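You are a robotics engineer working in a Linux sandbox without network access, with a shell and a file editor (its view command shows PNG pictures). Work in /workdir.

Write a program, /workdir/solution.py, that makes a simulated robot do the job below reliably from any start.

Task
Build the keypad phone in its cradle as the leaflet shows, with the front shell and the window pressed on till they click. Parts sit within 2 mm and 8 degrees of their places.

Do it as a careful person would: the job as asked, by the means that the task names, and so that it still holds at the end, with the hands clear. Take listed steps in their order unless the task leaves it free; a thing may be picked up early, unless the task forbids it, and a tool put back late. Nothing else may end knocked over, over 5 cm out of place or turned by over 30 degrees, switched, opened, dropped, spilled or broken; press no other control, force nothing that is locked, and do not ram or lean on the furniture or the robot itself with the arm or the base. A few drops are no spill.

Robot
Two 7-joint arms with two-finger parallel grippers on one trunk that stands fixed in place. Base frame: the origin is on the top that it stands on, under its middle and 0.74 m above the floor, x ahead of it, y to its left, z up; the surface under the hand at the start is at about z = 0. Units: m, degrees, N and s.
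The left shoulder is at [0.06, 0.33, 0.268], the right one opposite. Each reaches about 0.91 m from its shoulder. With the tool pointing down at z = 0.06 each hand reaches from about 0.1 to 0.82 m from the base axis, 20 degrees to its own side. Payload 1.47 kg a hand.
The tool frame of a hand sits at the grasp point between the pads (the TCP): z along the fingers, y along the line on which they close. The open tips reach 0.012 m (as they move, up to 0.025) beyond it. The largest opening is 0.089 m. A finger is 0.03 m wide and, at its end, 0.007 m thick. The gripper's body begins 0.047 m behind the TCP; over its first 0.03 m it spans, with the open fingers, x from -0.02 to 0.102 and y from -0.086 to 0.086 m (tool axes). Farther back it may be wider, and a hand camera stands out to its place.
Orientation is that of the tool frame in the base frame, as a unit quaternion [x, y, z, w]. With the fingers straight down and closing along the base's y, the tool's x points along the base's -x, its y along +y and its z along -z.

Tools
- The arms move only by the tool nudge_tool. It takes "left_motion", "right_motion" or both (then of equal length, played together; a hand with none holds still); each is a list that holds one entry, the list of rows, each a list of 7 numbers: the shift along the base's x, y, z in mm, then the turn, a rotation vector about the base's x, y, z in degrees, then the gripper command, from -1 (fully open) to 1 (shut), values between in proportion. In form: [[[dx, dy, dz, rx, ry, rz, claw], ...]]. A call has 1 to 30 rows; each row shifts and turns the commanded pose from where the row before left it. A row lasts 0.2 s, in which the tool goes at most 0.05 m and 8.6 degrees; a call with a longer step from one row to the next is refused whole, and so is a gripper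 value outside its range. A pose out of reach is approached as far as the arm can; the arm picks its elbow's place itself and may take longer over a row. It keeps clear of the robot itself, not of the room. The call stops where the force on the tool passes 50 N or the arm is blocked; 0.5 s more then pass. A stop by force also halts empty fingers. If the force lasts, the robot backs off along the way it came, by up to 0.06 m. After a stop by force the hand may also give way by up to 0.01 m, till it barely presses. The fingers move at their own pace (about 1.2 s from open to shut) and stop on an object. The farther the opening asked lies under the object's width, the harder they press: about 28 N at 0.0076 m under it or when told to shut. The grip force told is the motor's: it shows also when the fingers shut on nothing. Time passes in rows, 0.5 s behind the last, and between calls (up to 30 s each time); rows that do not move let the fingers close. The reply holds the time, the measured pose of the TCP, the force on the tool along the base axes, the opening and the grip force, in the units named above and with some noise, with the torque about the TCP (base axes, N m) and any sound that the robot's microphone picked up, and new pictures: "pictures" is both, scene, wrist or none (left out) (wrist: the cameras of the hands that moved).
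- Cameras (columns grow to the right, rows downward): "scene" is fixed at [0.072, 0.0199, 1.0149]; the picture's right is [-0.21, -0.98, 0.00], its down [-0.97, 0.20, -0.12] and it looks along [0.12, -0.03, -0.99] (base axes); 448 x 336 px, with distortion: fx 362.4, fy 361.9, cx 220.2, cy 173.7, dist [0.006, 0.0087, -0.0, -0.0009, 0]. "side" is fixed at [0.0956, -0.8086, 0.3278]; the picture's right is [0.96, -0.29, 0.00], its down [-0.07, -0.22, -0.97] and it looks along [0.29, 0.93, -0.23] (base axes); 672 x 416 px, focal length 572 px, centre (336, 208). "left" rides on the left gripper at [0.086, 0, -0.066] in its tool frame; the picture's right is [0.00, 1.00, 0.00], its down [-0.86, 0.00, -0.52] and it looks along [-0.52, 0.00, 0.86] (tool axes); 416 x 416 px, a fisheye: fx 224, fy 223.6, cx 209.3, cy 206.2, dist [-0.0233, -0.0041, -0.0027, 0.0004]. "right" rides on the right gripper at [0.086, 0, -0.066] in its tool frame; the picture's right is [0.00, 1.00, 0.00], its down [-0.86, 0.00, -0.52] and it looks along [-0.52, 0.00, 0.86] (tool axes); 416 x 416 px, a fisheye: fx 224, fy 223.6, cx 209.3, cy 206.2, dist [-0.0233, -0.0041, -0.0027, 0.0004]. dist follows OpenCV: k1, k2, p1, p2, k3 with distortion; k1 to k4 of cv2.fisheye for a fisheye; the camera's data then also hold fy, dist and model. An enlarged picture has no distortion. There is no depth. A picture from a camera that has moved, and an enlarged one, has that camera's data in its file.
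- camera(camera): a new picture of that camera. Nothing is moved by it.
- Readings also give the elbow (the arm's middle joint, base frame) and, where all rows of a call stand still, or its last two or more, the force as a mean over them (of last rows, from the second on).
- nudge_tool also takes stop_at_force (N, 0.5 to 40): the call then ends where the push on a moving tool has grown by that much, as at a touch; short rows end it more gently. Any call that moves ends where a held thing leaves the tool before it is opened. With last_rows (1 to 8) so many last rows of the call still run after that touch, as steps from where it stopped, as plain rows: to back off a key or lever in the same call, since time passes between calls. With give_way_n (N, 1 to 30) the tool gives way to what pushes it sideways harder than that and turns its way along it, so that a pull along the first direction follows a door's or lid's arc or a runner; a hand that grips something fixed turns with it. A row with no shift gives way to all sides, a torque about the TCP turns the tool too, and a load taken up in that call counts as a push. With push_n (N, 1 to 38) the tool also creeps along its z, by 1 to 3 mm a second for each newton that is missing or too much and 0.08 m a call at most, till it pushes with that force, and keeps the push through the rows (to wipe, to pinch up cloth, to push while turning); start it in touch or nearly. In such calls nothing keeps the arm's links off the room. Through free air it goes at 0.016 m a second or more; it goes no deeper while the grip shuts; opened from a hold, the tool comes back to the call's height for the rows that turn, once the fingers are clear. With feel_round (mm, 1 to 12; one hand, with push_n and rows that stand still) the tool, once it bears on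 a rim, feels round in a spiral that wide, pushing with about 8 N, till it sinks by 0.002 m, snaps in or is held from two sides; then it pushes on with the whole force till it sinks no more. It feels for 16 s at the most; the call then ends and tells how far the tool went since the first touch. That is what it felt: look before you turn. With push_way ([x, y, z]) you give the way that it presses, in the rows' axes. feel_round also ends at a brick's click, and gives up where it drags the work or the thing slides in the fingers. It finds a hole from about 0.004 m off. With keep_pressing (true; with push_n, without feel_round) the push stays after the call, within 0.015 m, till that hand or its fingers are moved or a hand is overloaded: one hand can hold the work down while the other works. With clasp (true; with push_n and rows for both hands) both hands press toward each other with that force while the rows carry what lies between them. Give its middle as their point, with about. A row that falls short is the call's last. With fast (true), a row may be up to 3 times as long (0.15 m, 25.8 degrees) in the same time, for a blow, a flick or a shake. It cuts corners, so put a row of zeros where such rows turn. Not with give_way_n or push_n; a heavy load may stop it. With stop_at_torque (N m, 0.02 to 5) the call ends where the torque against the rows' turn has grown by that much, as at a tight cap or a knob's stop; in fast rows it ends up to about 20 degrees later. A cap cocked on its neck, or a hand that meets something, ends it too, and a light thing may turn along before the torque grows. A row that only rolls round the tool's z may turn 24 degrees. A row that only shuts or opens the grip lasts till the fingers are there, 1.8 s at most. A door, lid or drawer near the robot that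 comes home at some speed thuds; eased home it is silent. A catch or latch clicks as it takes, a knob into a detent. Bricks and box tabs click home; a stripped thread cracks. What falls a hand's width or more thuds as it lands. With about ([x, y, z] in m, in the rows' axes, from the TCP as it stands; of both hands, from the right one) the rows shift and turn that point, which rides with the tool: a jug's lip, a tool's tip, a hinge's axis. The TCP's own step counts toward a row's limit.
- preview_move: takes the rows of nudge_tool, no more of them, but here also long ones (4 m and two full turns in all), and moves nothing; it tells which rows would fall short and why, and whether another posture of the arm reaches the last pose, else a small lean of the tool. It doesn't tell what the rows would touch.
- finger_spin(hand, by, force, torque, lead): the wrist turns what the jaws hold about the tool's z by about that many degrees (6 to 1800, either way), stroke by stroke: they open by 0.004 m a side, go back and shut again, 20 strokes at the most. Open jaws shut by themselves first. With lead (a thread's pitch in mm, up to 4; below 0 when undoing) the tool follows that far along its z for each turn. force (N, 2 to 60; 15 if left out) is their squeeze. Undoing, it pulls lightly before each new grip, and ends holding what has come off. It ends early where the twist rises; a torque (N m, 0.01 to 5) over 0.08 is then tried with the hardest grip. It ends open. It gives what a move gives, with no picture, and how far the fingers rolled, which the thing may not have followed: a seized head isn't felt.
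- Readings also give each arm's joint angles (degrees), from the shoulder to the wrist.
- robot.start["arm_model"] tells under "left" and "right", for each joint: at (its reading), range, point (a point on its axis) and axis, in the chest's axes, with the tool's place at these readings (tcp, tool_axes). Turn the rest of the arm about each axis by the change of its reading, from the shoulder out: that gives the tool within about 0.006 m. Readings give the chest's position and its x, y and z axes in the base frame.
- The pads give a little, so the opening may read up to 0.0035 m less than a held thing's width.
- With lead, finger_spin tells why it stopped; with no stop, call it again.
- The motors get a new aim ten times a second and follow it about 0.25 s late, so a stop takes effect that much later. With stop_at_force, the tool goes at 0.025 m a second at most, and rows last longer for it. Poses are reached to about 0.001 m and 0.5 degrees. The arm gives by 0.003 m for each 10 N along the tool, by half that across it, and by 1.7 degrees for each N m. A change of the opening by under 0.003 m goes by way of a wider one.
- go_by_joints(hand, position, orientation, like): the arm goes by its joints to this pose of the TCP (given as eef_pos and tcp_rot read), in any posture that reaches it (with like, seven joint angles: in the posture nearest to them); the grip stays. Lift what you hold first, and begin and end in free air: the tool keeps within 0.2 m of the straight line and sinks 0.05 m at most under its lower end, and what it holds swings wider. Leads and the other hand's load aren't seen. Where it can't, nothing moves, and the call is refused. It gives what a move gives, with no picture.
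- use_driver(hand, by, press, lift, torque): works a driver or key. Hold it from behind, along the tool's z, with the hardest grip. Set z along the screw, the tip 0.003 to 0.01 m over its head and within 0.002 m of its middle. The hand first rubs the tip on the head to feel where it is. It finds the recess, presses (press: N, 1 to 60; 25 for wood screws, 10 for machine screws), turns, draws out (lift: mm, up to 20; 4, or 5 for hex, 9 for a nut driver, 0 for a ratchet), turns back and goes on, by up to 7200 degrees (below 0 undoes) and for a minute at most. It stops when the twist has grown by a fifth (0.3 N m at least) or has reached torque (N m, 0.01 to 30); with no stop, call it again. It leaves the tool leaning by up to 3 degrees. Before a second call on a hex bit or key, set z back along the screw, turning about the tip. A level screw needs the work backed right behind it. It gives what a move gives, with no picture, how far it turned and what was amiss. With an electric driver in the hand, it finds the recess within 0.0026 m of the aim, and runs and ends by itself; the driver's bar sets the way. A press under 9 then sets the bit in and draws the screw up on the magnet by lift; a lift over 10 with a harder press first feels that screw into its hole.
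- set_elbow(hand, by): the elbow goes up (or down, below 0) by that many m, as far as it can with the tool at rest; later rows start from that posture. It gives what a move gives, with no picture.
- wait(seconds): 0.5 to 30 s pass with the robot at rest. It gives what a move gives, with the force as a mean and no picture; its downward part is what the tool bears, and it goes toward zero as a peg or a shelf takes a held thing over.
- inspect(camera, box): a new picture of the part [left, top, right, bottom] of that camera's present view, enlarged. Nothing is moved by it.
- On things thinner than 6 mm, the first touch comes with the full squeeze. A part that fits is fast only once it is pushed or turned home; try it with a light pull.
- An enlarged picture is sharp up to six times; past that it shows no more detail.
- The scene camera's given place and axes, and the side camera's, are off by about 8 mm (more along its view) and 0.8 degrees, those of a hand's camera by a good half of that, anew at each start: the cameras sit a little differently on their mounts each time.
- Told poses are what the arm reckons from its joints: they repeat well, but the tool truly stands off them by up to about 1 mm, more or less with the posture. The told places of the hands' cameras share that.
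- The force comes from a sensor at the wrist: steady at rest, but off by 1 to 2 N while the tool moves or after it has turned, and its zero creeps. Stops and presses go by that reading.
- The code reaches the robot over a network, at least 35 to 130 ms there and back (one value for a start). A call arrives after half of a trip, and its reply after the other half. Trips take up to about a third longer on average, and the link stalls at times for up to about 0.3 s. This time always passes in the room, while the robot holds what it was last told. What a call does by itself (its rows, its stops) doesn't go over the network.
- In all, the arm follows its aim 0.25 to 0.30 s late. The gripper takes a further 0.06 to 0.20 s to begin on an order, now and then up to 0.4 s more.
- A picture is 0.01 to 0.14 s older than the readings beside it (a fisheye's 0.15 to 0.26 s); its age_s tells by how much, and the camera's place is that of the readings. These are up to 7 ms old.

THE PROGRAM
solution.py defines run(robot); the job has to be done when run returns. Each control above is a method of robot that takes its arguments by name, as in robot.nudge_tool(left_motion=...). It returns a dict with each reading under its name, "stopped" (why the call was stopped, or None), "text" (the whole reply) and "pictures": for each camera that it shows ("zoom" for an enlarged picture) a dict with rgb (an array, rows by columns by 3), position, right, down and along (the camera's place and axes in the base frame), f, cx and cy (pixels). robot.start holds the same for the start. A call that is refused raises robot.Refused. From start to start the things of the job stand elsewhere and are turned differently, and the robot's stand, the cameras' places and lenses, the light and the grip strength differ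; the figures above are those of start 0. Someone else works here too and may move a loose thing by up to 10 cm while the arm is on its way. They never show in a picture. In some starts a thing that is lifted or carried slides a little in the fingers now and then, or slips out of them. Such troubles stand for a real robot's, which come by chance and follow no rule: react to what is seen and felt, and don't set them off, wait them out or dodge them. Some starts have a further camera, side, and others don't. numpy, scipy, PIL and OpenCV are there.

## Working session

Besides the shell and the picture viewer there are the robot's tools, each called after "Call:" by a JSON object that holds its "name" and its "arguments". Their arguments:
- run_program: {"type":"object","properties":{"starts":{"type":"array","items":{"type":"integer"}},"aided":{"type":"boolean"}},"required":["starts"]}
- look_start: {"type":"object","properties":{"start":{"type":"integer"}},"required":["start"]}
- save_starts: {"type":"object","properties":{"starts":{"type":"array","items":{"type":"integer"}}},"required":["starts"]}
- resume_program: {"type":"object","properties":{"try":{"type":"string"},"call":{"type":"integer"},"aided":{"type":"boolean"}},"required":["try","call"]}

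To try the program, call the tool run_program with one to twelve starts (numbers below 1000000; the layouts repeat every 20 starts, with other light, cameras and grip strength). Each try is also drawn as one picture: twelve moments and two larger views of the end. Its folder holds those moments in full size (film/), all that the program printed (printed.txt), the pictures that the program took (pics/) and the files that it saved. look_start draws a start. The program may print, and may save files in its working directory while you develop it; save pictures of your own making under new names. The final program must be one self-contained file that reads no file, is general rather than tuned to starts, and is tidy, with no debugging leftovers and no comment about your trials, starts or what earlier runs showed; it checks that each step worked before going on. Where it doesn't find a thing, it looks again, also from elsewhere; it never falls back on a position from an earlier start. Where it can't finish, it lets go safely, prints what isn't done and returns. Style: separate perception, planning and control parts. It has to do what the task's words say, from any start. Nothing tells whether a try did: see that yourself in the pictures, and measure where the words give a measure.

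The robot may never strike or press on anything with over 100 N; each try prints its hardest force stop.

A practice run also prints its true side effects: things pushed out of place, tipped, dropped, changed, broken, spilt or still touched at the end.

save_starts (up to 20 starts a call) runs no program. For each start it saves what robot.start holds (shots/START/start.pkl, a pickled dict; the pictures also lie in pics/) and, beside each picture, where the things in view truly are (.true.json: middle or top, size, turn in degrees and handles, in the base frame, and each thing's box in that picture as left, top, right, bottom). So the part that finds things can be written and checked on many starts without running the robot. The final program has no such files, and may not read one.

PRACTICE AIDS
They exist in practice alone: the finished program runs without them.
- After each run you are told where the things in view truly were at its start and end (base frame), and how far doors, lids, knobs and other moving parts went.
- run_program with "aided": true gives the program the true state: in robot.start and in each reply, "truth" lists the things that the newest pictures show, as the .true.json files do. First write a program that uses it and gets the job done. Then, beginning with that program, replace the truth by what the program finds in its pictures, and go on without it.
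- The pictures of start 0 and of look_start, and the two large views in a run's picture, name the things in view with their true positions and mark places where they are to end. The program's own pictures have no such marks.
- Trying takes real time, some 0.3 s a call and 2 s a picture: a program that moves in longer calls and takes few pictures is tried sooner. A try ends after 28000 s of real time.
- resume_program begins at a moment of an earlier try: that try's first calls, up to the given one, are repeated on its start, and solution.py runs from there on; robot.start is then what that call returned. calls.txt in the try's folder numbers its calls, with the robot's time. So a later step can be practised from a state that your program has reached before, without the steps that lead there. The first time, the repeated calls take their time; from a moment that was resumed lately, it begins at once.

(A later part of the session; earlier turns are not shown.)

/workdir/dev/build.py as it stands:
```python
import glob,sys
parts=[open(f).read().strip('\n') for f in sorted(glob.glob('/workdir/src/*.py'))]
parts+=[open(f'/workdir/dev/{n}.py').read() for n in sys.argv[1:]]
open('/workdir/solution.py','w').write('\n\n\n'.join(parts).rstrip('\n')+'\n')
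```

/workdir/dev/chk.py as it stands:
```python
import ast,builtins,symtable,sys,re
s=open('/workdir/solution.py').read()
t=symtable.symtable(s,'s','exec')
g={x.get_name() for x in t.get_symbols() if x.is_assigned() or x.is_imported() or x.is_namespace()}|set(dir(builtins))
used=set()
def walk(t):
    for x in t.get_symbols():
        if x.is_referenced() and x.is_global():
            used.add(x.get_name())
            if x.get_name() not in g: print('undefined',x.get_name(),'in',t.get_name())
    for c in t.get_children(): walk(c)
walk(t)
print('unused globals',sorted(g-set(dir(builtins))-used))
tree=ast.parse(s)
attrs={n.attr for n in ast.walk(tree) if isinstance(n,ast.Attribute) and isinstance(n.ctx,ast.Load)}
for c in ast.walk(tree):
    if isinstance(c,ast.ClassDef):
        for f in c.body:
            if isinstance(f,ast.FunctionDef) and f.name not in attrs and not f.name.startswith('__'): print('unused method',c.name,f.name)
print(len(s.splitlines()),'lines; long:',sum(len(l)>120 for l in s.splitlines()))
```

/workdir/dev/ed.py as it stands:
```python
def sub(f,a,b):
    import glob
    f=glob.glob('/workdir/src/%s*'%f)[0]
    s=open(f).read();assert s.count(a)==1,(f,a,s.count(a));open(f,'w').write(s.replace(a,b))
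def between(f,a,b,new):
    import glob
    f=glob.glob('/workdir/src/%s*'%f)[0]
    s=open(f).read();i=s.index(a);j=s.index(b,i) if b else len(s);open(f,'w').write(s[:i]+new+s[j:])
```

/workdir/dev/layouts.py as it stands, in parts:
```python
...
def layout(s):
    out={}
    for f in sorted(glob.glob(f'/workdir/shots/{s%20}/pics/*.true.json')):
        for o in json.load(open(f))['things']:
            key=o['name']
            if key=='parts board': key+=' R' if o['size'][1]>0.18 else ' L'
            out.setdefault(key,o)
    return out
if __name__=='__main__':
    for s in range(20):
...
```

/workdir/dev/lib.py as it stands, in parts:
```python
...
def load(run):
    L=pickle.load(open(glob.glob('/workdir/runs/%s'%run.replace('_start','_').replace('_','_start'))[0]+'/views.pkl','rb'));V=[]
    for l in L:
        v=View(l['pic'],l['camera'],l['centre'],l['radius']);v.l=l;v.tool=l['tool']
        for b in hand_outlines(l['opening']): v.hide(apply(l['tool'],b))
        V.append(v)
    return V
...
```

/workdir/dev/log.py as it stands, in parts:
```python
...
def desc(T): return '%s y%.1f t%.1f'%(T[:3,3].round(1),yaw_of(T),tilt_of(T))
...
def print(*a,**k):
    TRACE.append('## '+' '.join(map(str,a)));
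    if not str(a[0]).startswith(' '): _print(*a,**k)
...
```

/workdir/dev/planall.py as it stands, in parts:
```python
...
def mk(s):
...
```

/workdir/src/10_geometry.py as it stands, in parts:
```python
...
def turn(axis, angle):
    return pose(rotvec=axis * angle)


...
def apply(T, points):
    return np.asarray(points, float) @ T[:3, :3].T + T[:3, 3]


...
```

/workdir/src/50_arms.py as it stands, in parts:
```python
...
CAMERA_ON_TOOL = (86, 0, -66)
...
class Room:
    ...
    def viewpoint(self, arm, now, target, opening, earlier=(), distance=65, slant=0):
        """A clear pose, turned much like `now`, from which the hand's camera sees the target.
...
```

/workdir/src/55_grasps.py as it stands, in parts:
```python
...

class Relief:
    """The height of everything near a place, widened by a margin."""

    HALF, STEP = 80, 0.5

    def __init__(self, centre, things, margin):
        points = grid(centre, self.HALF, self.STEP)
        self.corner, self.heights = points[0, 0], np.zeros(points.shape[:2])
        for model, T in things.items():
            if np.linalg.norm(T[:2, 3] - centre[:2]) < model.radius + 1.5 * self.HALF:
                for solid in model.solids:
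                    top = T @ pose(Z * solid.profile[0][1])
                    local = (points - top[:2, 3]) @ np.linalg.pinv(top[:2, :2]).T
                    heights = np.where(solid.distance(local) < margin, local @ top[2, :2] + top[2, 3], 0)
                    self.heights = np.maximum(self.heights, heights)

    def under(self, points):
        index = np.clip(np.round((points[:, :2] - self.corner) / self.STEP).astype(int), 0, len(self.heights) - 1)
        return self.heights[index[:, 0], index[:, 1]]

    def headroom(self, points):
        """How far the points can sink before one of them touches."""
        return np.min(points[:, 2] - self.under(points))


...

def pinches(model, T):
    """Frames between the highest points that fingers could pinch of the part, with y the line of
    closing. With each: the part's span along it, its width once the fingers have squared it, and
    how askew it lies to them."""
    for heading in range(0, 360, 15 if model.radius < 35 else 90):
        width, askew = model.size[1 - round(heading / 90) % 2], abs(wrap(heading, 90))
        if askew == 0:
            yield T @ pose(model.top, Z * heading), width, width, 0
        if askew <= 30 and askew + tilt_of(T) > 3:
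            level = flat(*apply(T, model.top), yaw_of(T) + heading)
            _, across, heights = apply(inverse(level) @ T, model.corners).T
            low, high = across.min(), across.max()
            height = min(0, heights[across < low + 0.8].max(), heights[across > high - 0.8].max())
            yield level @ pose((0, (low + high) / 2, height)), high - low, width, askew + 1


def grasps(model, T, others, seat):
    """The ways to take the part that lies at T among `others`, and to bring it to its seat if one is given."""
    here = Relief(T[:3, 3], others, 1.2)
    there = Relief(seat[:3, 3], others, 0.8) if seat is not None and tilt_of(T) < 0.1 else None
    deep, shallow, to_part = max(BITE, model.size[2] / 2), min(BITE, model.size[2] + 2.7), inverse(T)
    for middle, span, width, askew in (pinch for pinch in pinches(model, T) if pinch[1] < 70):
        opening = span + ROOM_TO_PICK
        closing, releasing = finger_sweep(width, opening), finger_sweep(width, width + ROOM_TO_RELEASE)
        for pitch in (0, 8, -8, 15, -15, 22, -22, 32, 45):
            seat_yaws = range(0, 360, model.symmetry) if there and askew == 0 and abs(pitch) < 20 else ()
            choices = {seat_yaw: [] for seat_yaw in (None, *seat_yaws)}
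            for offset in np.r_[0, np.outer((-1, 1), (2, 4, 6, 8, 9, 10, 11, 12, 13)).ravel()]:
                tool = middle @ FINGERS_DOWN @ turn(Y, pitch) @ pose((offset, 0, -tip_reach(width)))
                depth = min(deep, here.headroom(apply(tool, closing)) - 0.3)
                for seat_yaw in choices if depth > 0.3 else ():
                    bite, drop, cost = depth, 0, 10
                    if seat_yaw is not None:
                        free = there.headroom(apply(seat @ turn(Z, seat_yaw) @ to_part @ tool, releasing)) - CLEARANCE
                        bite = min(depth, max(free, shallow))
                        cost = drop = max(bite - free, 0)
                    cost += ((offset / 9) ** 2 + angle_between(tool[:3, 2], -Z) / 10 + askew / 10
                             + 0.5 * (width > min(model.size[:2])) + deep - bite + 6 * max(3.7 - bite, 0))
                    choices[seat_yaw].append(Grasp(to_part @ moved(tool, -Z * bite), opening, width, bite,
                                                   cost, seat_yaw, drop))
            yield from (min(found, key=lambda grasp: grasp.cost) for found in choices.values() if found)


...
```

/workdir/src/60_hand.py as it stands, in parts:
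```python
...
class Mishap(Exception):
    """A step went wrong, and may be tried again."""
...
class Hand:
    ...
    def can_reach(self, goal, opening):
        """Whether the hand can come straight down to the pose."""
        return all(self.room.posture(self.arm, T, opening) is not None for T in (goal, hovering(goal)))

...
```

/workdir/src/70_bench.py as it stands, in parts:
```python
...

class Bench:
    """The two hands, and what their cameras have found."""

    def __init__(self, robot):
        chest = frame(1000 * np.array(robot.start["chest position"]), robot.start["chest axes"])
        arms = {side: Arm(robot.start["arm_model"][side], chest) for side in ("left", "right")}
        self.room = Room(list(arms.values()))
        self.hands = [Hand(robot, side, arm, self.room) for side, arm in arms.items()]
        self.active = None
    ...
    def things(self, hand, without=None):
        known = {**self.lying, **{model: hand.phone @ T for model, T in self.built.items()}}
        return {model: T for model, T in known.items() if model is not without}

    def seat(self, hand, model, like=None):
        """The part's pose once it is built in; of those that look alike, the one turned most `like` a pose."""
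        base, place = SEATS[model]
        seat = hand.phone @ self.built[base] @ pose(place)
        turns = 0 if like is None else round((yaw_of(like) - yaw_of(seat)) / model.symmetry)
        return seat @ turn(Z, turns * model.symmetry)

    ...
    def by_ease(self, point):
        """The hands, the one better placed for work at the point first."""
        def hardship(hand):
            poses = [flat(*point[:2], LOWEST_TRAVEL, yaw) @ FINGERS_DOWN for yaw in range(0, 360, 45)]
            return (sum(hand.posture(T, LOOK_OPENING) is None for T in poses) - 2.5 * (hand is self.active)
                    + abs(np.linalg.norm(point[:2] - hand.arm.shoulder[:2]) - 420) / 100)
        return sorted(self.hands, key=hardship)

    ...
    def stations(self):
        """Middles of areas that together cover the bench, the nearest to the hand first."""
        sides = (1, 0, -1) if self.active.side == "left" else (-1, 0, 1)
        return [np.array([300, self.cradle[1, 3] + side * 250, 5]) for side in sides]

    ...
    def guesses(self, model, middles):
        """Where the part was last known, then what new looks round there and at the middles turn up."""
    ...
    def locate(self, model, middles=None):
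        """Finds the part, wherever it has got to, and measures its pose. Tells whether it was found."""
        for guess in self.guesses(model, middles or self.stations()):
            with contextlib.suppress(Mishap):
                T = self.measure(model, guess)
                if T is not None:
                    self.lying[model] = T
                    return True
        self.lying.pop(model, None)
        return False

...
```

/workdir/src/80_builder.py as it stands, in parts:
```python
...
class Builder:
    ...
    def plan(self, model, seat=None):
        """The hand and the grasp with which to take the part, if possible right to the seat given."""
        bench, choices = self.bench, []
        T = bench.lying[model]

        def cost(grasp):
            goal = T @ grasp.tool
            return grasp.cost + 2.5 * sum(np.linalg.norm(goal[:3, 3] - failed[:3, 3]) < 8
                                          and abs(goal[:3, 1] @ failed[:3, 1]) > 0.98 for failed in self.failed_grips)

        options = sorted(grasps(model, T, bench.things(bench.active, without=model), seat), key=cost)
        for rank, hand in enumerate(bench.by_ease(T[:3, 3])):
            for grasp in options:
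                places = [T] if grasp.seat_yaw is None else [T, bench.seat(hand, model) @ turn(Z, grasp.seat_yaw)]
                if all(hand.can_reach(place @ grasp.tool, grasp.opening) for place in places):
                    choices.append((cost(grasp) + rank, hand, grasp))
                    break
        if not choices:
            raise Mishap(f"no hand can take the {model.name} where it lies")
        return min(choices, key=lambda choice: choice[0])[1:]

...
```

View /workdir/v/a.png

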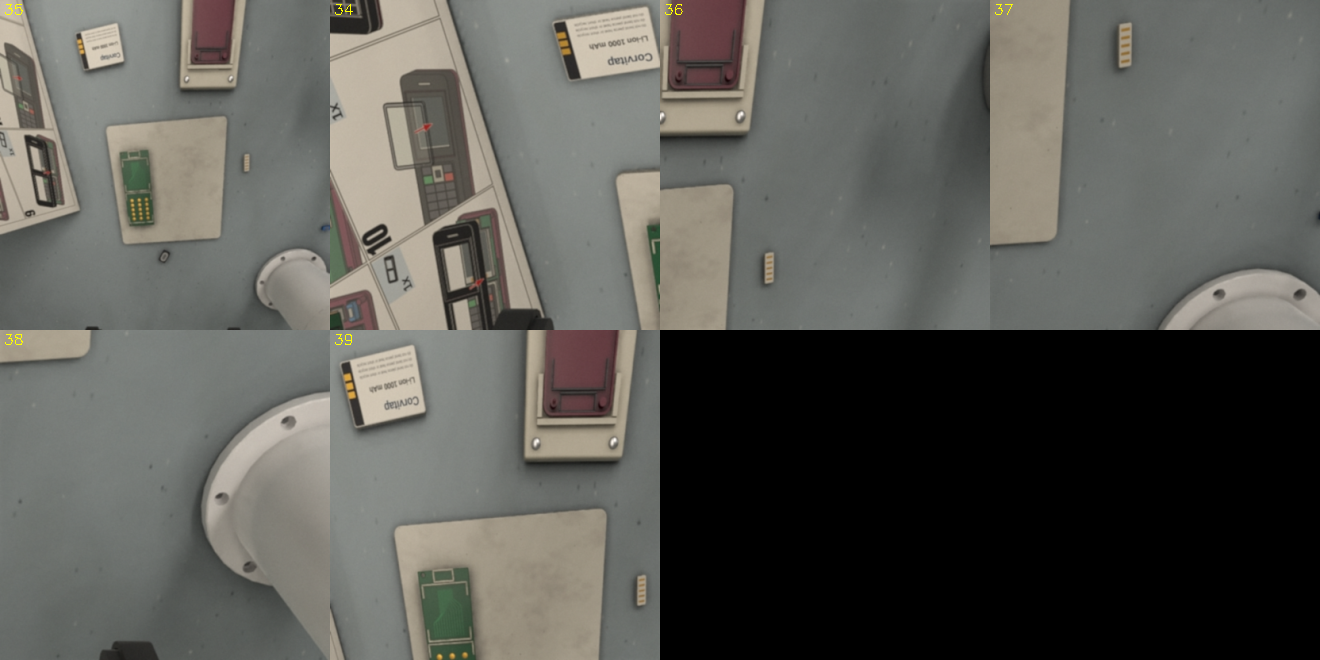

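```bash
cd /workdir && python3 - <<'E'
s=open('dev/layouts.py').read()
s=s.replace("    return out\n","    for k,o in json.load(open('/workdir/dev/extra.json')).get(str(s%20),{}).items(): out.setdefault(k,o)\n    return out\n",1)
open('dev/layouts.py','w').write(s)
E
(python3 dev/planall.py 16 15 13 11 12 17 19 7 9 10 > /tmp/p1.txt 2>&1 &  python3 dev/planall.py 0 1 2 3 4 5 6 8 14 18 > /tmp/p2.txt 2>&1; wait); cat /tmp/p1.txt /tmp/p2.txt | cut -c1-330
```

```text
16 17 vib l>r w6 b3.6 d0.0 o-11 p32 ASIDE | cam l>l w9 b4.0 d3.4 o9 p8 | lou l>l w22 b4.2 d1.8 o-2 p0 | ant r>r w7 b4.2 d2.3 o-0 p0 | bat l>l w34 b4.2 d2.3 o-0 p0 | mai l>l w42 b3.8 d0.0 o0 p0 | ear l>l w6 b3.7 d1.8 o0 p0 | dis l>l w35 b4.2 d2.3 o0 p0 | key l>l w39 b4.2 d3.1 o9 p15 | fro l>l w47 b5.1 d0.0 o0 p0 | dis l>l w38 b4.
15 18 vib l>l w6 b4.2 d1.8 o-12 p0 | cam l>r w9 b4.0 d0.0 o12 p22 ASIDE | lou l>l w22 b4.2 d1.8 o4 p0 | ant r>r w7 b4.2 d2.3 o-0 p0 | bat r>r w34 b4.2 d2.3 o0 p0 | mai l>l w42 b3.8 d0.0 o0 p0 | ear r>r w6 b3.7 d1.8 o0 p0 | dis l>l w35 b4.2 d2.3 o0 p0 | key l>l w33 b4.2 d0.0 o-0 p0 | fro l>l w47 b5.1 d0.0 o0 p0 | dis l>l w38 b4.2
13 18 vib l>l w6 b4.2 d1.8 o-12 p0 | cam l>r w9 b3.9 d2.8 o11 p15 | lou l>l w22 b4.2 d1.8 o-2 p0 | ant l>r w22 b3.7 d9.7 o-10 p15 | bat l>l w34 b4.2 d2.3 o0 p0 | mai l>l w42 b3.8 d0.0 o-0 p0 | ear l>l w6 b3.7 d1.8 o0 p0 | dis l>l w35 b4.2 d2.3 o0 p0 | key l>l w33 b4.2 d0.0 o0 p0 | fro l>l w47 b5.1 d0.0 o0 p0 | dis l>l w38 b4.2 d
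11 17 vib l>l w6 b4.2 d1.8 o-12 p0 | cam l>l w9 b4.0 d3.4 o9 p8 | lou r>r w22 b4.2 d1.8 o-2 p0 | ant l>l w7 b3.3 d0.0 o-11 p45 ASIDE | bat l>l w34 b4.2 d2.3 o0 p0 | mai l>l w42 b3.8 d0.0 o-0 p0 | ear l>l w6 b3.2 d1.8 o12 p15 | dis l>l w35 b4.2 d2.3 o-0 p0 | key l>l w33 b4.2 d0.6 o-9 p15 | fro l>l w47 b5.1 d0.0 o0 p0 | dis l>l w3
12 17 vib l>l w6 b4.2 d1.8 o12 p0 | cam l>l w9 b4.0 d3.4 o9 p8 | lou l>l w22 b4.2 d1.8 o-2 p0 | ant l>l w22 b4.2 d10.0 o4 p0 | bat l>l w34 b4.2 d2.3 o0 p0 | mai l>l w42 b3.8 d0.0 o0 p0 | ear l>l w14 b3.7 d3.5 o-6 p0 | dis l>l w35 b4.2 d2.3 o0 p0 | key l>l w33 b4.2 d0.0 o0 p0 | fro l>l w47 b5.1 d0.0 o0 p0 | dis l>l w38 b4.2 d3.5 
17 18 vib l>l w6 b4.2 d2.3 o12 p15 | cam l>l w9 b4.2 d4.8 o12 p0 | lou l>l w22 b1.3 d0.0 o-8 p32 ASIDE | ant l>l w7 b3.7 d4.0 o7 p8 | bat l>l w34 b4.2 d0.0 o12 p0 ASIDE | mai l>l w42 b3.8 d0.0 o0 p0 | ear l>l w6 b3.7 d0.0 o10 p0 ASIDE | dis r>r w35 b4.2 d2.3 o0 p0 | key l>l w33 b4.2 d0.0 o0 p0 | fro l>l w47 b5.1 d0.0 o0 p0 | dis
19 17 vib l>l w6 b4.2 d1.8 o-12 p0 | cam l>l w9 b4.0 d3.4 o9 p8 | lou l>r w14 b4.2 d3.7 o12 p15 | ant l>l w7 b4.2 d2.3 o0 p0 | bat l>l w34 b4.2 d2.3 o-0 p0 | mai l>l w42 b3.8 d0.0 o0 p0 | ear l>l w14 b3.7 d3.5 o13 p0 | dis l>l w35 b4.2 d2.3 o0 p0 | key l>l w33 b4.2 d0.0 o-0 p0 | fro l>l w47 b5.1 d0.0 o-0 p0 | dis l>l w38 b4.2 d3
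7 17 vib l>r w6 b4.2 d2.3 o-12 p15 | cam l>l w9 b4.0 d3.4 o9 p8 | lou l>l w22 b4.2 d1.8 o10 p0 | ant l>l w22 b4.0 d0.0 o12 p22 ASIDE | bat l>l w34 b4.2 d2.3 o0 p0 | mai l>l w42 b3.8 d0.0 o0 p0 | ear l>l w6 b3.7 d1.8 o0 p0 | dis l>l w41 b4.2 d5.8 o-1 p8 | key l>r w33 b4.2 d0.6 o-9 p15 | fro l>l w47 b5.1 d0.0 o-0 p0 | dis l>l w38 
9 17 vib l>l w6 b4.2 d1.8 o-12 p0 | cam l>l w9 b4.0 d3.4 o9 p8 | lou l>r w22 b3.9 d2.3 o11 p15 | ant r>r w7 b4.2 d2.3 o0 p0 | bat l>l w34 b4.2 d2.3 o0 p0 | mai l>l w42 b3.8 d0.0 o0 p0 | ear l>l w6 b3.7 d1.8 o0 p0 | dis l>l w35 b4.2 d2.3 o0 p0 | key l>l w33 b4.2 d0.6 o5 p8 | fro l>l w47 b5.1 d0.0 o-0 p0 | dis l>l w38 b4.2 d3.5 o0
10 15 vib l>l w6 b4.2 d1.8 o12 p0 | cam l>l w9 b4.0 d3.4 o9 p8 | lou r>r w22 b4.2 d1.8 o-2 p0 | ant l>l w7 b4.2 d2.3 o0 p0 | bat l>r w34 b3.7 d2.8 o7 p8 | mai l>l w42 b3.8 d0.0 o0 p0 | ear l>l w6 b3.7 d1.8 o0 p0 | dis l>l w35 b4.2 d2.3 o0 p0 | key l>l w33 b4.2 d0.0 o0 p0 | fro l>l w47 b5.1 d0.0 o0 p0 | dis l>l w38 b4.2 d3.5 o0 p
0 15 vib l>l w6 b4.2 d1.8 o-12 p0 | cam l>l w9 b4.0 d3.4 o9 p8 | lou l>l w22 b4.2 d1.8 o-2 p0 | ant r>r w7 b4.2 d2.3 o0 p0 | bat l>l w53 b4.2 d0.0 o-6 p0 ASIDE | mai l>l w42 b3.8 d0.0 o-0 p0 | ear l>l w6 b3.7 d1.8 o0 p0 | dis l>l w35 b4.2 d2.3 o0 p0 | key l>l w33 b4.2 d0.0 o0 p0 | fro l>l w47 b5.1 d0.0 o0 p0 | dis l>l w38 b4.2 d
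1 16 vib l>l w6 b4.2 d1.8 o12 p0 | cam l>l w9 b4.0 d3.4 o9 p8 | lou l>l w14 b4.2 d0.0 o-10 p0 ASIDE | ant l>l w7 b4.2 d2.3 o0 p0 | bat r>r w34 b4.2 d2.3 o0 p0 | mai l>l w42 b3.8 d0.0 o0 p0 | no hand can take the earpiece where it lies | dis l>l w35 b4.2 d2.3 o0 p0 | key l>l w33 b4.2 d0.0 o0 p0 | fro r>r w47 b5.1 d0.0 o0 p0 | dis
2 17 vib l>l w6 b4.2 d1.8 o12 p0 | cam l>l w9 b4.0 d3.4 o9 p8 | lou l>l w22 b4.2 d1.8 o-2 p0 | ant l>l w7 b4.2 d2.3 o0 p0 | bat r>r w34 b4.2 d2.3 o0 p0 | mai l>l w42 b3.8 d0.0 o0 p0 | ear l>l w6 b3.7 d1.8 o-0 p0 | dis l>l w35 b4.2 d2.3 o0 p0 | key l>l w33 b4.2 d0.0 o0 p0 | fro l>l w47 b5.1 d0.0 o0 p0 | dis l>l w38 b4.2 d3.5 o0 p
3 19 vib r>r w6 b4.2 d1.8 o-12 p0 | cam l>l w9 b4.0 d3.4 o9 p8 | lou r>r w22 b4.2 d1.8 o-2 p0 | ant l>l w22 b3.7 d9.6 o7 p8 | bat l>l w34 b3.9 d2.8 o11 p15 | mai l>l w42 b3.8 d0.0 o0 p0 | ear l>l w6 b3.7 d1.8 o0 p0 | dis l>l w35 b4.2 d2.3 o0 p0 | key l>l w33 b4.2 d0.0 o0 p0 | fro l>l w47 b5.1 d0.0 o-0 p0 | dis l>l w38 b4.2 d3.5 
4 15 vib r>r w6 b4.2 d1.8 o-12 p0 | cam r>r w9 b4.0 d3.4 o9 p8 | lou l>r w22 b3.7 d2.3 o7 p8 | ant r>r w7 b4.2 d2.3 o0 p0 | bat l>l w34 b4.2 d2.3 o0 p0 | mai l>l w42 b3.8 d0.0 o0 p0 | ear l>l w6 b3.7 d1.8 o-0 p0 | dis l>l w35 b4.2 d2.3 o0 p0 | key l>l w33 b4.2 d0.0 o0 p0 | fro l>l w47 b5.1 d0.0 o0 p0 | dis l>l w38 b4.2 d3.5 o0 p
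5 17 vib l>l w6 b4.2 d1.8 o-12 p0 | cam l>r w9 b4.0 d3.4 o9 p8 | lou l>l w14 b0.4 d0.0 o-9 p45 ASIDE | ant r>r w7 b4.2 d2.3 o0 p0 | bat l>l w34 b4.2 d2.3 o0 p0 | mai l>l w42 b3.8 d0.0 o0 p0 | ear l>l w6 b3.7 d1.8 o0 p0 | dis l>l w35 b4.2 d2.3 o0 p0 | key l>l w33 b4.2 d0.0 o-0 p0 | fro l>l w47 b5.1 d0.0 o0 p0 | dis l>l w38 b4.2 d
6 16 vib l>l w6 b4.2 d1.8 o-12 p0 | cam l>l w9 b4.0 d3.4 o9 p8 | lou r>r w22 b4.2 d1.8 o-2 p0 | ant l>l w7 b4.2 d6.7 o-13 p0 | bat l>l w34 b4.2 d2.3 o-0 p0 | mai l>l w42 b3.8 d0.0 o-0 p0 | ear l>l w6 b3.7 d0.0 o11 p0 ASIDE | dis l>l w35 b4.2 d2.3 o0 p0 | key l>l w33 b4.2 d0.6 o5 p8 | fro l>l w47 b5.1 d0.0 o0 p0 | dis l>l w38 b4.
8 17 vib l>l w6 b4.2 d1.8 o-12 p0 | cam l>l w9 b4.0 d3.4 o9 p8 | lou l>l w22 b4.2 d1.8 o-8 p0 | ant l>l w7 b4.2 d2.3 o-0 p0 | bat r>r w34 b4.2 d2.3 o0 p0 | mai l>l w42 b3.8 d0.0 o0 p0 | ear l>l w6 b3.7 d1.8 o0 p0 | dis l>l w35 b4.2 d2.3 o0 p0 | key l>l w33 b4.2 d0.0 o0 p0 | fro l>l w47 b5.1 d0.0 o0 p0 | dis l>l w38 b4.2 d3.5 o-0
14 16 vib l>l w6 b4.2 d1.8 o12 p0 | cam l>l w9 b4.0 d3.4 o9 p8 | lou l>l w22 b4.2 d1.8 o2 p0 | ant l>l w7 b4.2 d2.3 o0 p0 | bat l>l w34 b4.2 d2.3 o-13 p0 | mai l>l w42 b3.8 d0.0 o0 p0 | ear l>l w6 b3.7 d1.8 o0 p0 | dis l>l w35 b4.2 d2.3 o-0 p0 | key l>l w33 b4.2 d0.0 o0 p0 | fro l>l w47 b5.1 d0.0 o-0 p0 | dis l>l w38 b4.2 d3.5 o
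18 15 vib l>l w6 b4.2 d1.8 o-12 p0 | cam l>l w9 b4.0 d3.4 o9 p8 | lou l>l w22 b4.2 d1.8 o-2 p0 | no hand can take the antenna block where it lies | bat l>l w34 b4.2 d2.3 o0 p0 | mai l>l w42 b3.8 d0.0 o0 p0 | ear l>l w6 b3.7 d1.8 o0 p0 | dis l>l w35 b4.2 d2.3 o0 p0 | key l>l w33 b4.2 d0.6 o5 p8 | fro l>l w47 b5.1 d0.0 o0 p0 | dis
```

```bash
cd /workdir && cat dev/p.sh; W=600 dev/p.sh 015_21 "= earp" "= disp" | cut -c1-900; python3 -c "
import json;e=json.load(open('dev/extra.json'));print(e['1']['earpiece'],e['18']['antenna block'])"; cat src/25_catalogue.py
```

```text
#!/bin/bash
# p.sh 014_22 [from] [to]
grep "^##" /workdir/runs/${1/_/_start}/trace.txt | cut -c3- | sed -n "/${2:-cradle}/,/${3:-ZZZZ}/p" | tr -s ' ' | sed 's/\[ /[/g; s/ \]/]/g' | awk '/=====|Trying|measured|Giving|survey|laid/{printf "\n"} {printf "%s;",$0}' | cut -c1-${W:-600}; echo

 ===== earpiece t=671 real 1357;
 v112 measured earpiece right 0.73 [291.6 4.2 0.7] y65.2 t0.0 TRUE 292,3,2 y-114 t0; plan right cost 13.7 w14 bite 4.3 drop 0.0 off 13 tilt 0 None; v113 confirm 0.65 [-0.1 -0.5 0.1]; feel True [-0. 0.1 -0.]; grip 14.0 15N ; feel True [-0.3 0.1 4.8];
 laid down earpiece;
 v115 measured earpiece right 0.87 [213.2 -79. 1.] y64.7 t0.0 TRUE 213,-79,2 y-115 t0; plan right cost 1.8 w6 bite 3.8 drop 1.3 off 0 tilt 0 0; touch -1.1; v116 confirm 1.00 [-0.5 0.2 0.]; feel True [-0.3 0.2 0.4]; grip 6.1 5N ; v117 in hand 1.00 [-0.3 0.1 0. -0. 0.3 0.7] TRUE 293,-128,40 y90 t0 exp [293.6 -127.6 39.8]; v118 seat 0.51 [0.5 0.8 0.]; feel True [0.4 -0.1 1.5]; v119 confirm 1.00 [0.2 0.1 -0.2]; touch -0.3; v120 seat 0.70 [0. 0. -0.1]; v121 confirm 1.00 [0.2 -0.1 -0.1]; PRESSED -0.33 0; off [-0.2 0.1 0.1]; done TRUE 293,-128,23 y90 t0;
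 ===== display t=768 real 1455;

{'name': 'earpiece', 'centre': [0.292, 0.003, 0.002], 'size': [0.006, 0.014, 0.004], 'yaw': -114.0, 'tilt': 0, 'foot_top_z': [0.0, 0.004]} {'name': 'antenna block', 'centre': [0.304, 0.28, 0.008], 'size': [0.007, 0.022, 0.005], 'yaw': -4.0, 'tilt': 0, 'foot_top_z': [0.005, 0.01]}


CREAM, MAROON, CHARCOAL, GOLD = (165, 160, 147), (100, 45, 56), (48, 46, 45), (180, 138, 48)
TABLE = (100, 110, 111)
GREY_ON_MAROON = unit(np.array([-0.3, 1, 0.3]))

CRADLE_SIZE = (156, 72, 12)
LEAFLET_SIZE, LEAFLET_SLOPE = (323, 420), 55
FLOOR, RIBS, RIM, POSTS, PINS = 1.45, 3.45, 3.95, 7.35, 11.6      # heights in the back shell
POST_PLACES = [(x, y) for x in (-50.3, 50.3) for y in (-16.85, 16.85)]
SHELL_POCKETS = [((44, -7.5), (13, 6.4)), ((44, 7.5), (9, 9)), ((24, 0), (14, 22)),
                 ((-49.5, 0), (7, 22)), ((-15, 0), (53, 34))]
BOARD_POCKETS = [((48.7, 0), (6, 14)), ((21.55, 0), (41, 35)), ((-25, 0), (43, 37))]


def ribs(pockets, wider, profile, cue):
    """The ribs round pockets; those of the long pockets leave the middle of each side open."""
    return [Shape(centre, np.add(size, wider), 0, profile, cue=cue,
                  keep=(lambda x, y, middle=centre[0]: abs(x - middle) > 14) if size[0] > 30 else None)
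            for centre, size in pockets]


def walls(centre, inside, thickness, height):
    """Four straight walls round a rectangle."""
    outside = np.add(inside, 2 * thickness)
    return [Shape(centre + side * axis * (outside - thickness) / 2, np.where(axis, thickness, outside), 0, at(height))
            for axis in np.eye(2) for side in (-1, 1)]


BACK_SHELL = Model("back shell", (112, 47, RIM), [
    Shape((0, 0), (150, 66), 2, at(0), CREAM),
    Shape((0, 0), (112.3, 47.15), 6.2, at(RIM), MAROON, RED),
    Shape((0, 0), (109.6, 44.45), 4.9, at(RIM), cue=-RED),
    *ribs(SHELL_POCKETS, 3.3, at(RIBS), GREY_ON_MAROON),
    *[Shape(place, (4.7, 4.7), 2.35, at(POSTS), cue=LIGHT) for place in POST_PLACES]],
    solids=[Shape((0, 0), CRADLE_SIZE[:2], 1, at(0)), Shape((0, 0), (112, 47), 6, at(FLOOR)),
            *walls((0, 0), (109.6, 44.4), 5.5, RIM),
            *[wall for centre, size in SHELL_POCKETS for wall in walls(centre, size, 1.65, RIBS)],
            *[Shape(place, (4.7, 4.7), 2.35, at(POSTS + 1)) for place in POST_PLACES],
            *[Shape(place, (2.6, 2.6), 1.3, at(PINS)) for place in POST_PLACES if place[1] > 0]])

SHELL_OUTLINE = Model("back shell", BACK_SHELL.size, BACK_SHELL.shapes[:2])

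MOTOR = Model("vibration motor", (13, 6.4, 5), [
    Shape((0, 0), (13, 6.4), 1.2, at(5, 0), (35, 65, 105), -X),
    Shape((0, 0), (6.95, 3.55), 0, at(5), (140, 140, 132), X)], symmetry=180)

CAMERA = Model("camera module", (9, 9, 5), [
    Shape((0, 0), (9, 9), 1.2, at(5), (120, 118, 112)),
    Shape((0, 0), (8, 8), 0.6, at(5), (160, 96, 32), YELLOW),
    Shape((0, 0), (4.05, 4.05), 0, at(5), CHARCOAL, -X)], symmetry=90)

LOUDSPEAKER = Model("loudspeaker", (14, 22, 5), [
    Shape((0, 0), (14.05, 22.05), 2.2, at(4.7, 0), CHARCOAL, DARK),
    Shape((0, 0), (9.65, 16.8), 4.3, at(5), (145, 141, 133), LIGHT),
    Shape((0, 0), (5.75, 11.6), 2.8, at(5), (97, 95, 91), DARK)], symmetry=180)

ANTENNA = Model("antenna block", (7, 22, 5), [
    Shape((0, 0), (6.9, 21.9), 1.2, at(5), (165, 160, 147), LIGHT),
    *[Shape((0, 4 * k), (5, 1.6), 0, at(5), GOLD, YELLOW) for k in range(-2, 3)]], symmetry=180)

BATTERY = Model("battery", (53, 34, 5), [
    Shape((0, 0), (52.8, 33.8), 1.6, at(5), (160, 157, 147), LIGHT),
    Shape((-11, 10.5), (24, 4.5), 0, at(5), (100, 104, 108)),
    Shape((-7.5, 0), (31, 3), 0, at(5), (110, 108, 102)),
    Shape((22.4, 0), (6.8, 32.7), 0, at(5), (35, 35, 35), DARK),
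    *[Shape((23.2, -4.5 * k), (4.5, 3.2), 0, at(5), (150, 118, 45), X) for k in range(3)]])

MAIN_BOARD = Model("main board", (106, 42, 1), [
    Shape((0, 0), (106, 41.9), 0, at(1, 0), (48, 80, 56), DARK),
    *[Shape((-41.6 + 7 * i, 11.5 * j), (4.6, 4.6), 2.3, at(1.1), GOLD, X) for i in range(5) for j in (-1, 0, 1)],
    *ribs(BOARD_POCKETS, 2.7, at(2.5, 1), X),
    *[Shape((x, 16.85), (3.2, 3.2), 1.6, at(1), cue=-GREEN) for x in (-50.25, 50.25)]],
    solids=[Shape((0, 0), (106, 42), 0, at(1)), Shape((0, 0), (106, 40), 0, at(2.5))])

EARPIECE = Model("earpiece", (6, 14, 4), [
    Shape((0, 0), (6, 14.05), 1.55, at(4, 0), (160, 118, 38), YELLOW),
    Shape((0, 0), (2.7, 9.15), 0, at(4), CHARCOAL, -X)], symmetry=180)

DISPLAY = Model("display", (41, 35, 4), [
    Shape((0, 0), (48, 42), 0, at(0), TABLE),
    Shape((0, 0), (40.7, 34.85), 0, at(4), (180, 176, 166), LIGHT),
    Shape((2, 0), (34.55, 31.55), 0, at(4), (40, 47, 50), DARK),
    Shape((-18.3, 0), (3.6, 21), 0, at(4), (185, 115, 30), -Z)], features=edge_ways)

KEY_MAT = Model("key mat", (39, 33, 7), [
    Shape((0, 0), (55, 49), 3, at(0), (125, 125, 118)),
    Shape((0, 0), (43, 37), 3, at(2), (100, 98, 92)),
    Shape((0, 0), (39, 33), 2.1, at(7, 2.15), (75, 73, 70), DARK),
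    Shape((12.7, 0), (11.85, 11), 0, at(7), (150, 144, 132), LIGHT),
    Shape((12.7, 0), (5.25, 5.25), 0, at(7), (62, 60, 57), DARK),
    Shape((9.4, 11.15), (5.55, 9.4), 0, at(7), (80, 142, 84), Y),
    Shape((9.4, -11.15), (5.55, 9.4), 0, at(7), (155, 58, 50), X)],
    solids=[Shape((0, 0), (43, 37), 3, at(2)), Shape((0, 0), (39, 33), 2, at(7))], features=red_and_green)

FRONT_SHELL = Model("front shell", (112, 47, 10.2), [
    Shape((0, 0), (128, 63), 14, at(0), (125, 125, 118)),
    Shape((0, 0), (112, 46.85), 6.3, at(10.2, 0), (52, 49, 47), DARK),
    Shape((-25, 0), (40.9, 34.8), 0, at(10.2, 8.9), (95, 92, 84), ANY, opening=True),
    Shape((23.3, 0), (35.7, 32), 0, at(10.2, 8.9), (92, 89, 82), ANY, opening=True),
    Shape((22.1, 0), (47.15, 41.15), 0, at(11.5, 10.2), cue=RED),
    Shape((49.9, 0), (1.9, 12.3), 0, at(10.2), (160, 157, 150), LIGHT)],
    solids=[Shape((0, 0), (112, 47), 6, at(10.2)), Shape((22.1, 0), (47.2, 41.2), 0, at(11.5))])

WINDOW = Model("display window", (44, 38, 2), [
    Shape((0, 0), (51, 45), 3, at(0), TABLE),
    Shape((0, 0), (44.1, 38.1), 3, at(2), (170, 167, 160), ANY),
    Shape((0, 0), (39.15, 33.15), 0, at(2), (98, 104, 99), ANY)], symmetry=180, features=edge_ways)

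PARTS_BOARDS = [Model("parts board", (170, length, 5), [
    Shape((0, 0), (200, length + 30), 6, at(0), TABLE),
    Shape((0, 0), (170, length), 6, at(5), CREAM, YELLOW)], symmetry=180) for length in (170, 190)]

# The blocks on which the flat parts are laid out.
STANDS = {model: Model("stand", (*model.size[:2] - 14, 12), [Shape((0, 0), model.size[:2] - 14, 0, at(12), TABLE, ANY)])
          for model in (MAIN_BOARD, DISPLAY, KEY_MAT, WINDOW)}

# The leaflet's steps in their order: each part, what it goes onto, and its place there.
SEATS = {MOTOR: (BACK_SHELL, (44, -7.5, FLOOR)),
         CAMERA: (BACK_SHELL, (44, 7.5, FLOOR)),
         LOUDSPEAKER: (BACK_SHELL, (24, 0, FLOOR)),
         ANTENNA: (BACK_SHELL, (-49.5, 0, FLOOR)),
         BATTERY: (BACK_SHELL, (-15, 0, FLOOR)),
         MAIN_BOARD: (BACK_SHELL, (0, 0, POSTS)),
         EARPIECE: (MAIN_BOARD, (48.7, 0, 1)),
         DISPLAY: (MAIN_BOARD, (21.55, 0, 1)),
         KEY_MAT: (MAIN_BOARD, (-25, 0, 1)),
         FRONT_SHELL: (BACK_SHELL, (0, 0, RIM)),
         WINDOW: (FRONT_SHELL, (22.1, 0, 10.8))}
CLICKING = (FRONT_SHELL, WINDOW)
```

```bash
cd /workdir && cat dev/ed.py && cat > /tmp/e.py <<'E'
exec(open('/workdir/dev/ed.py').read())
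sub('55','''def pinches(model, T):
    """Frames between the highest points that fingers could pinch of the part, with y the line of
    closing. With each: the part's span along it, its width once the fingers have squared it, and
    how askew it lies to them."""
    for heading in range(0, 360, 15 if model.radius < 35 else 90):''','''def pinches(model, T, step):
    """Frames between the highest points that fingers could pinch of the part, with y the line of
    closing, every `step` degrees. With each: the part's span along that line, its width once the
    fingers have squared it, and how askew it lies to them."""
    for heading in range(0, 360, step if model.radius < 35 else 90):''')
sub('55','''def grasps(model, T, others, seat):
    """The ways to take the part that lies at T among `others`, and to bring it to its seat if one is given."""
    here = Relief(T[:3, 3], others, 1.2)''','''def grasps(model, T, others, seat, step, margin):
    """The ways to take the part that lies at T among `others`, and to bring it to its seat if one is given."""
    here = Relief(T[:3, 3], others, margin)''')
sub('55','pinches(model, T) if','pinches(model, T, step) if')
sub('55','''                    bite, drop, cost = depth, 0, 10''','''                    bite, drop, cost = depth, 0, COST_OF_REGRASP''')
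sub('55','''                        cost = drop = max(bite - free, 0)
''','''                        drop = max(bite - free, 0)
                        cost = drop + 2 * max(drop - 3.6, 0)
''')
sub('55','''

class Relief:''','''COST_OF_REGRASP = 10                        # of setting a part aside first, to take it anew


class Relief:''')
between('80','''        options = sorted(grasps(''','''        if not choices:
            raise Mishap(f"no hand can take''','''        others, hands = bench.things(bench.active, without=model), bench.by_ease(T[:3, 3])
        for step, margin, good_enough in ((90, 1.2, COST_OF_REGRASP), (6, 1.2, 2 * COST_OF_REGRASP), (6, 0.4, np.inf)):
            options = sorted(grasps(model, T, others, seat, step, margin), key=cost)
            for rank, hand in enumerate(hands):
                for grasp in options:
                    places = [T] if grasp.seat_yaw is None else [T, bench.seat(hand, model) @ turn(Z, grasp.seat_yaw)]
                    if all(hand.can_reach(place @ grasp.tool, grasp.opening) for place in places):
                        choices.append((cost(grasp) + rank, hand, grasp))
                        break
            if any(choice[0] < good_enough for choice in choices):
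                break
''')
sub('70','''        for guess in self.guesses(model, middles or self.stations()):''','''        for guess in self.guesses(model, middles or BESIDE_THE_TRUNK + self.stations()):''')
sub('70','''class Bench:''','''BESIDE_THE_TRUNK = [np.array([100, y, 5]) for y in (200, -200)]


class Bench:''')
E
python3 /tmp/e.py; sed -n 1,12p src/55_grasps.py; sed -n 14,42p src/80_builder.py; cat > /tmp/a.py <<'E'
import sys;sys.argv=['x']
exec(open('/workdir/dev/planall.py').read())
for s in (16,17,1):
    b=mk(s);B=b.bench
    for m in BESIDE_THE_TRUNK:
        for slant,a in ((10,0),(25,45)):
            for h in B.by_ease(m):
                g=B.room.viewpoint(h.arm,h.tool,m+a*X,60,distance=340,slant=slant)
                print(s,m,h.side,None if g is None else (desc(g),apply(g,CAMERA_ON_TOOL)))
E
python3 /tmp/a.py | head -8; python3 dev/planall.py 1 5 17 13 | cut -c1-400
```

```text
def sub(f,a,b):
    import glob
    f=glob.glob('/workdir/src/%s*'%f)[0]
    s=open(f).read();assert s.count(a)==1,(f,a,s.count(a));open(f,'w').write(s.replace(a,b))
def between(f,a,b,new):
    import glob
    f=glob.glob('/workdir/src/%s*'%f)[0]
    s=open(f).read();i=s.index(a);j=s.index(b,i) if b else len(s);open(f,'w').write(s[:i]+new+s[j:])
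# --------------------------------------------------------------------------------------
# Planning: grasps
# --------------------------------------------------------------------------------------

ROOM_TO_PICK, ROOM_TO_RELEASE = 6, 4        # how much wider than a part the fingers open
BITE = 4.2                                  # how far below a part's top the fingertips should reach
CLEARANCE = 0.6                             # of opening fingers over the phone, which they would drag along
COST_OF_REGRASP = 10                        # of setting a part aside first, to take it anew


class Relief:
    """The height of everything near a place, widened by a margin."""

    def plan(self, model, seat=None):
        """The hand and the grasp with which to take the part, if possible right to the seat given."""
        bench, choices = self.bench, []
        T = bench.lying[model]

        def cost(grasp):
            goal = T @ grasp.tool
            return grasp.cost + 2.5 * sum(np.linalg.norm(goal[:3, 3] - failed[:3, 3]) < 8
                                          and abs(goal[:3, 1] @ failed[:3, 1]) > 0.98 for failed in self.failed_grips)

        others, hands = bench.things(bench.active, without=model), bench.by_ease(T[:3, 3])
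        for step, margin, good_enough in ((90, 1.2, COST_OF_REGRASP), (6, 1.2, 2 * COST_OF_REGRASP), (6, 0.4, np.inf)):
            options = sorted(grasps(model, T, others, seat, step, margin), key=cost)
            for rank, hand in enumerate(hands):
                for grasp in options:
                    places = [T] if grasp.seat_yaw is None else [T, bench.seat(hand, model) @ turn(Z, grasp.seat_yaw)]
                    if all(hand.can_reach(place @ grasp.tool, grasp.opening) for place in places):
                        choices.append((cost(grasp) + rank, hand, grasp))
                        break
            if any(choice[0] < good_enough for choice in choices):
                break
        if not choices:
            raise Mishap(f"no hand can take the {model.name} where it lies")
        return min(choices, key=lambda choice: choice[0])[1:]

    @staticmethod
    def touch(hand, model, goal):
        """Sets the fingertips on the part. Returns how far above the goal they met it."""
16 [100 200   5] left ('[216.29 200.   324.5 ] y0.0 t160.0', array([158.05, 200.  , 415.93]))
16 [100 200   5] right ('[100. 200. 345.] y0.0 t180.0', array([ 14.  , 200.34, 411.  ]))
16 [100 200   5] left ('[244.59 257.5  345.  ] y0.0 t180.0', array([170.11, 214.5 , 411.  ]))
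16 [100 200   5] right ('[145. 200. 345.] y0.0 t180.0', array([ 59.  , 200.34, 411.  ]))
16 [ 100 -200    5] left ('[ 100. -200.  345.] y0.0 t180.0', array([  14., -200.,  411.]))
16 [ 100 -200    5] right ('[ 216.29 -200.47  324.5 ] y-0.2 t160.0', array([ 158.05, -200.23,  415.93]))
16 [ 100 -200    5] left ('[ 145. -200.  345.] y0.0 t180.0', array([  59., -200.,  411.]))
16 [ 100 -200    5] right ('[ 244.36 -257.9   345.  ] y0.0 t180.0', array([ 170.06, -214.6 ,  411.  ]))
1 15 vib l>l w6 b4.2 d1.8 o12 p0 | cam l>l w9 b4.0 d3.4 o9 p8 | lou l>l w14 b4.2 d0.0 o-12 p0 ASIDE | ant l>l w7 b4.2 d2.3 o0 p0 | bat r>r w34 b4.2 d2.3 o0 p0 | mai l>l w42 b3.8 d0.0 o0 p0 | ear l>l w14 b3.7 d0.0 o-12 p0 ASIDE | dis l>l w35 b4.2 d2.3 o0 p0 | key l>l w33 b4.2 d0.0 o0 p0 | fro r>r w47 b5.1 d0.0 o0 p0 | dis l>l w38 b4.2 d3.5 o0 p0
5 16 vib l>l w6 b4.2 d1.8 o-12 p0 | cam l>r w9 b4.0 d3.4 o9 p8 | lou l>l w14 b1.1 d0.0 o-9 p45 ASIDE | ant r>r w7 b4.2 d2.3 o0 p0 | bat l>l w34 b4.2 d2.3 o0 p0 | mai l>l w42 b3.8 d0.0 o0 p0 | ear l>l w6 b3.7 d1.8 o0 p0 | dis l>l w35 b4.2 d2.3 o0 p0 | key l>l w33 b4.2 d0.0 o-0 p0 | fro l>l w47 b5.1 d0.0 o0 p0 | dis l>l w38 b4.2 d3.5 o0 p0
17 21 vib l>l w6 b4.2 d2.3 o12 p15 | cam l>l w9 b4.2 d4.8 o12 p0 | lou l>l w22 b4.2 d1.8 o13 p0 | ant l>l w7 b3.9 d2.8 o11 p15 | bat l>l w34 b4.2 d0.0 o8 p0 ASIDE | mai l>l w42 b3.8 d0.0 o0 p0 | ear l>l w6 b3.7 d0.0 o12 p0 ASIDE | dis r>r w35 b4.2 d2.3 o0 p0 | key l>l w33 b4.2 d0.0 o0 p0 | fro l>l w47 b5.1 d0.0 o0 p0 | dis r>r w38 b4.2 d3.5 o-0 p0
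13 17 vib l>l w6 b4.2 d1.8 o-12 p0 | cam l>r w9 b3.9 d2.8 o11 p15 | lou l>l w22 b4.2 d1.8 o-2 p0 | ant l>r w22 b3.9 d0.0 o-11 p15 ASIDE | bat l>l w34 b4.2 d2.3 o0 p0 | mai l>l w42 b3.8 d0.0 o-0 p0 | ear l>l w6 b3.7 d1.8 o0 p0 | dis l>l w35 b4.2 d2.3 o0 p0 | key l>l w33 b4.2 d0.0 o0 p0 | fro l>l w47 b5.1 d0.0 o0 p0 | dis l>l w38 b4.2 d3.5 o0 p0
```

```bash
cd /workdir && python3 dev/build.py log && python3 dev/chk.py
```

```text
unused globals ['GOLD', 'GREEN', 'PINS']
1766 lines; long: 16
```

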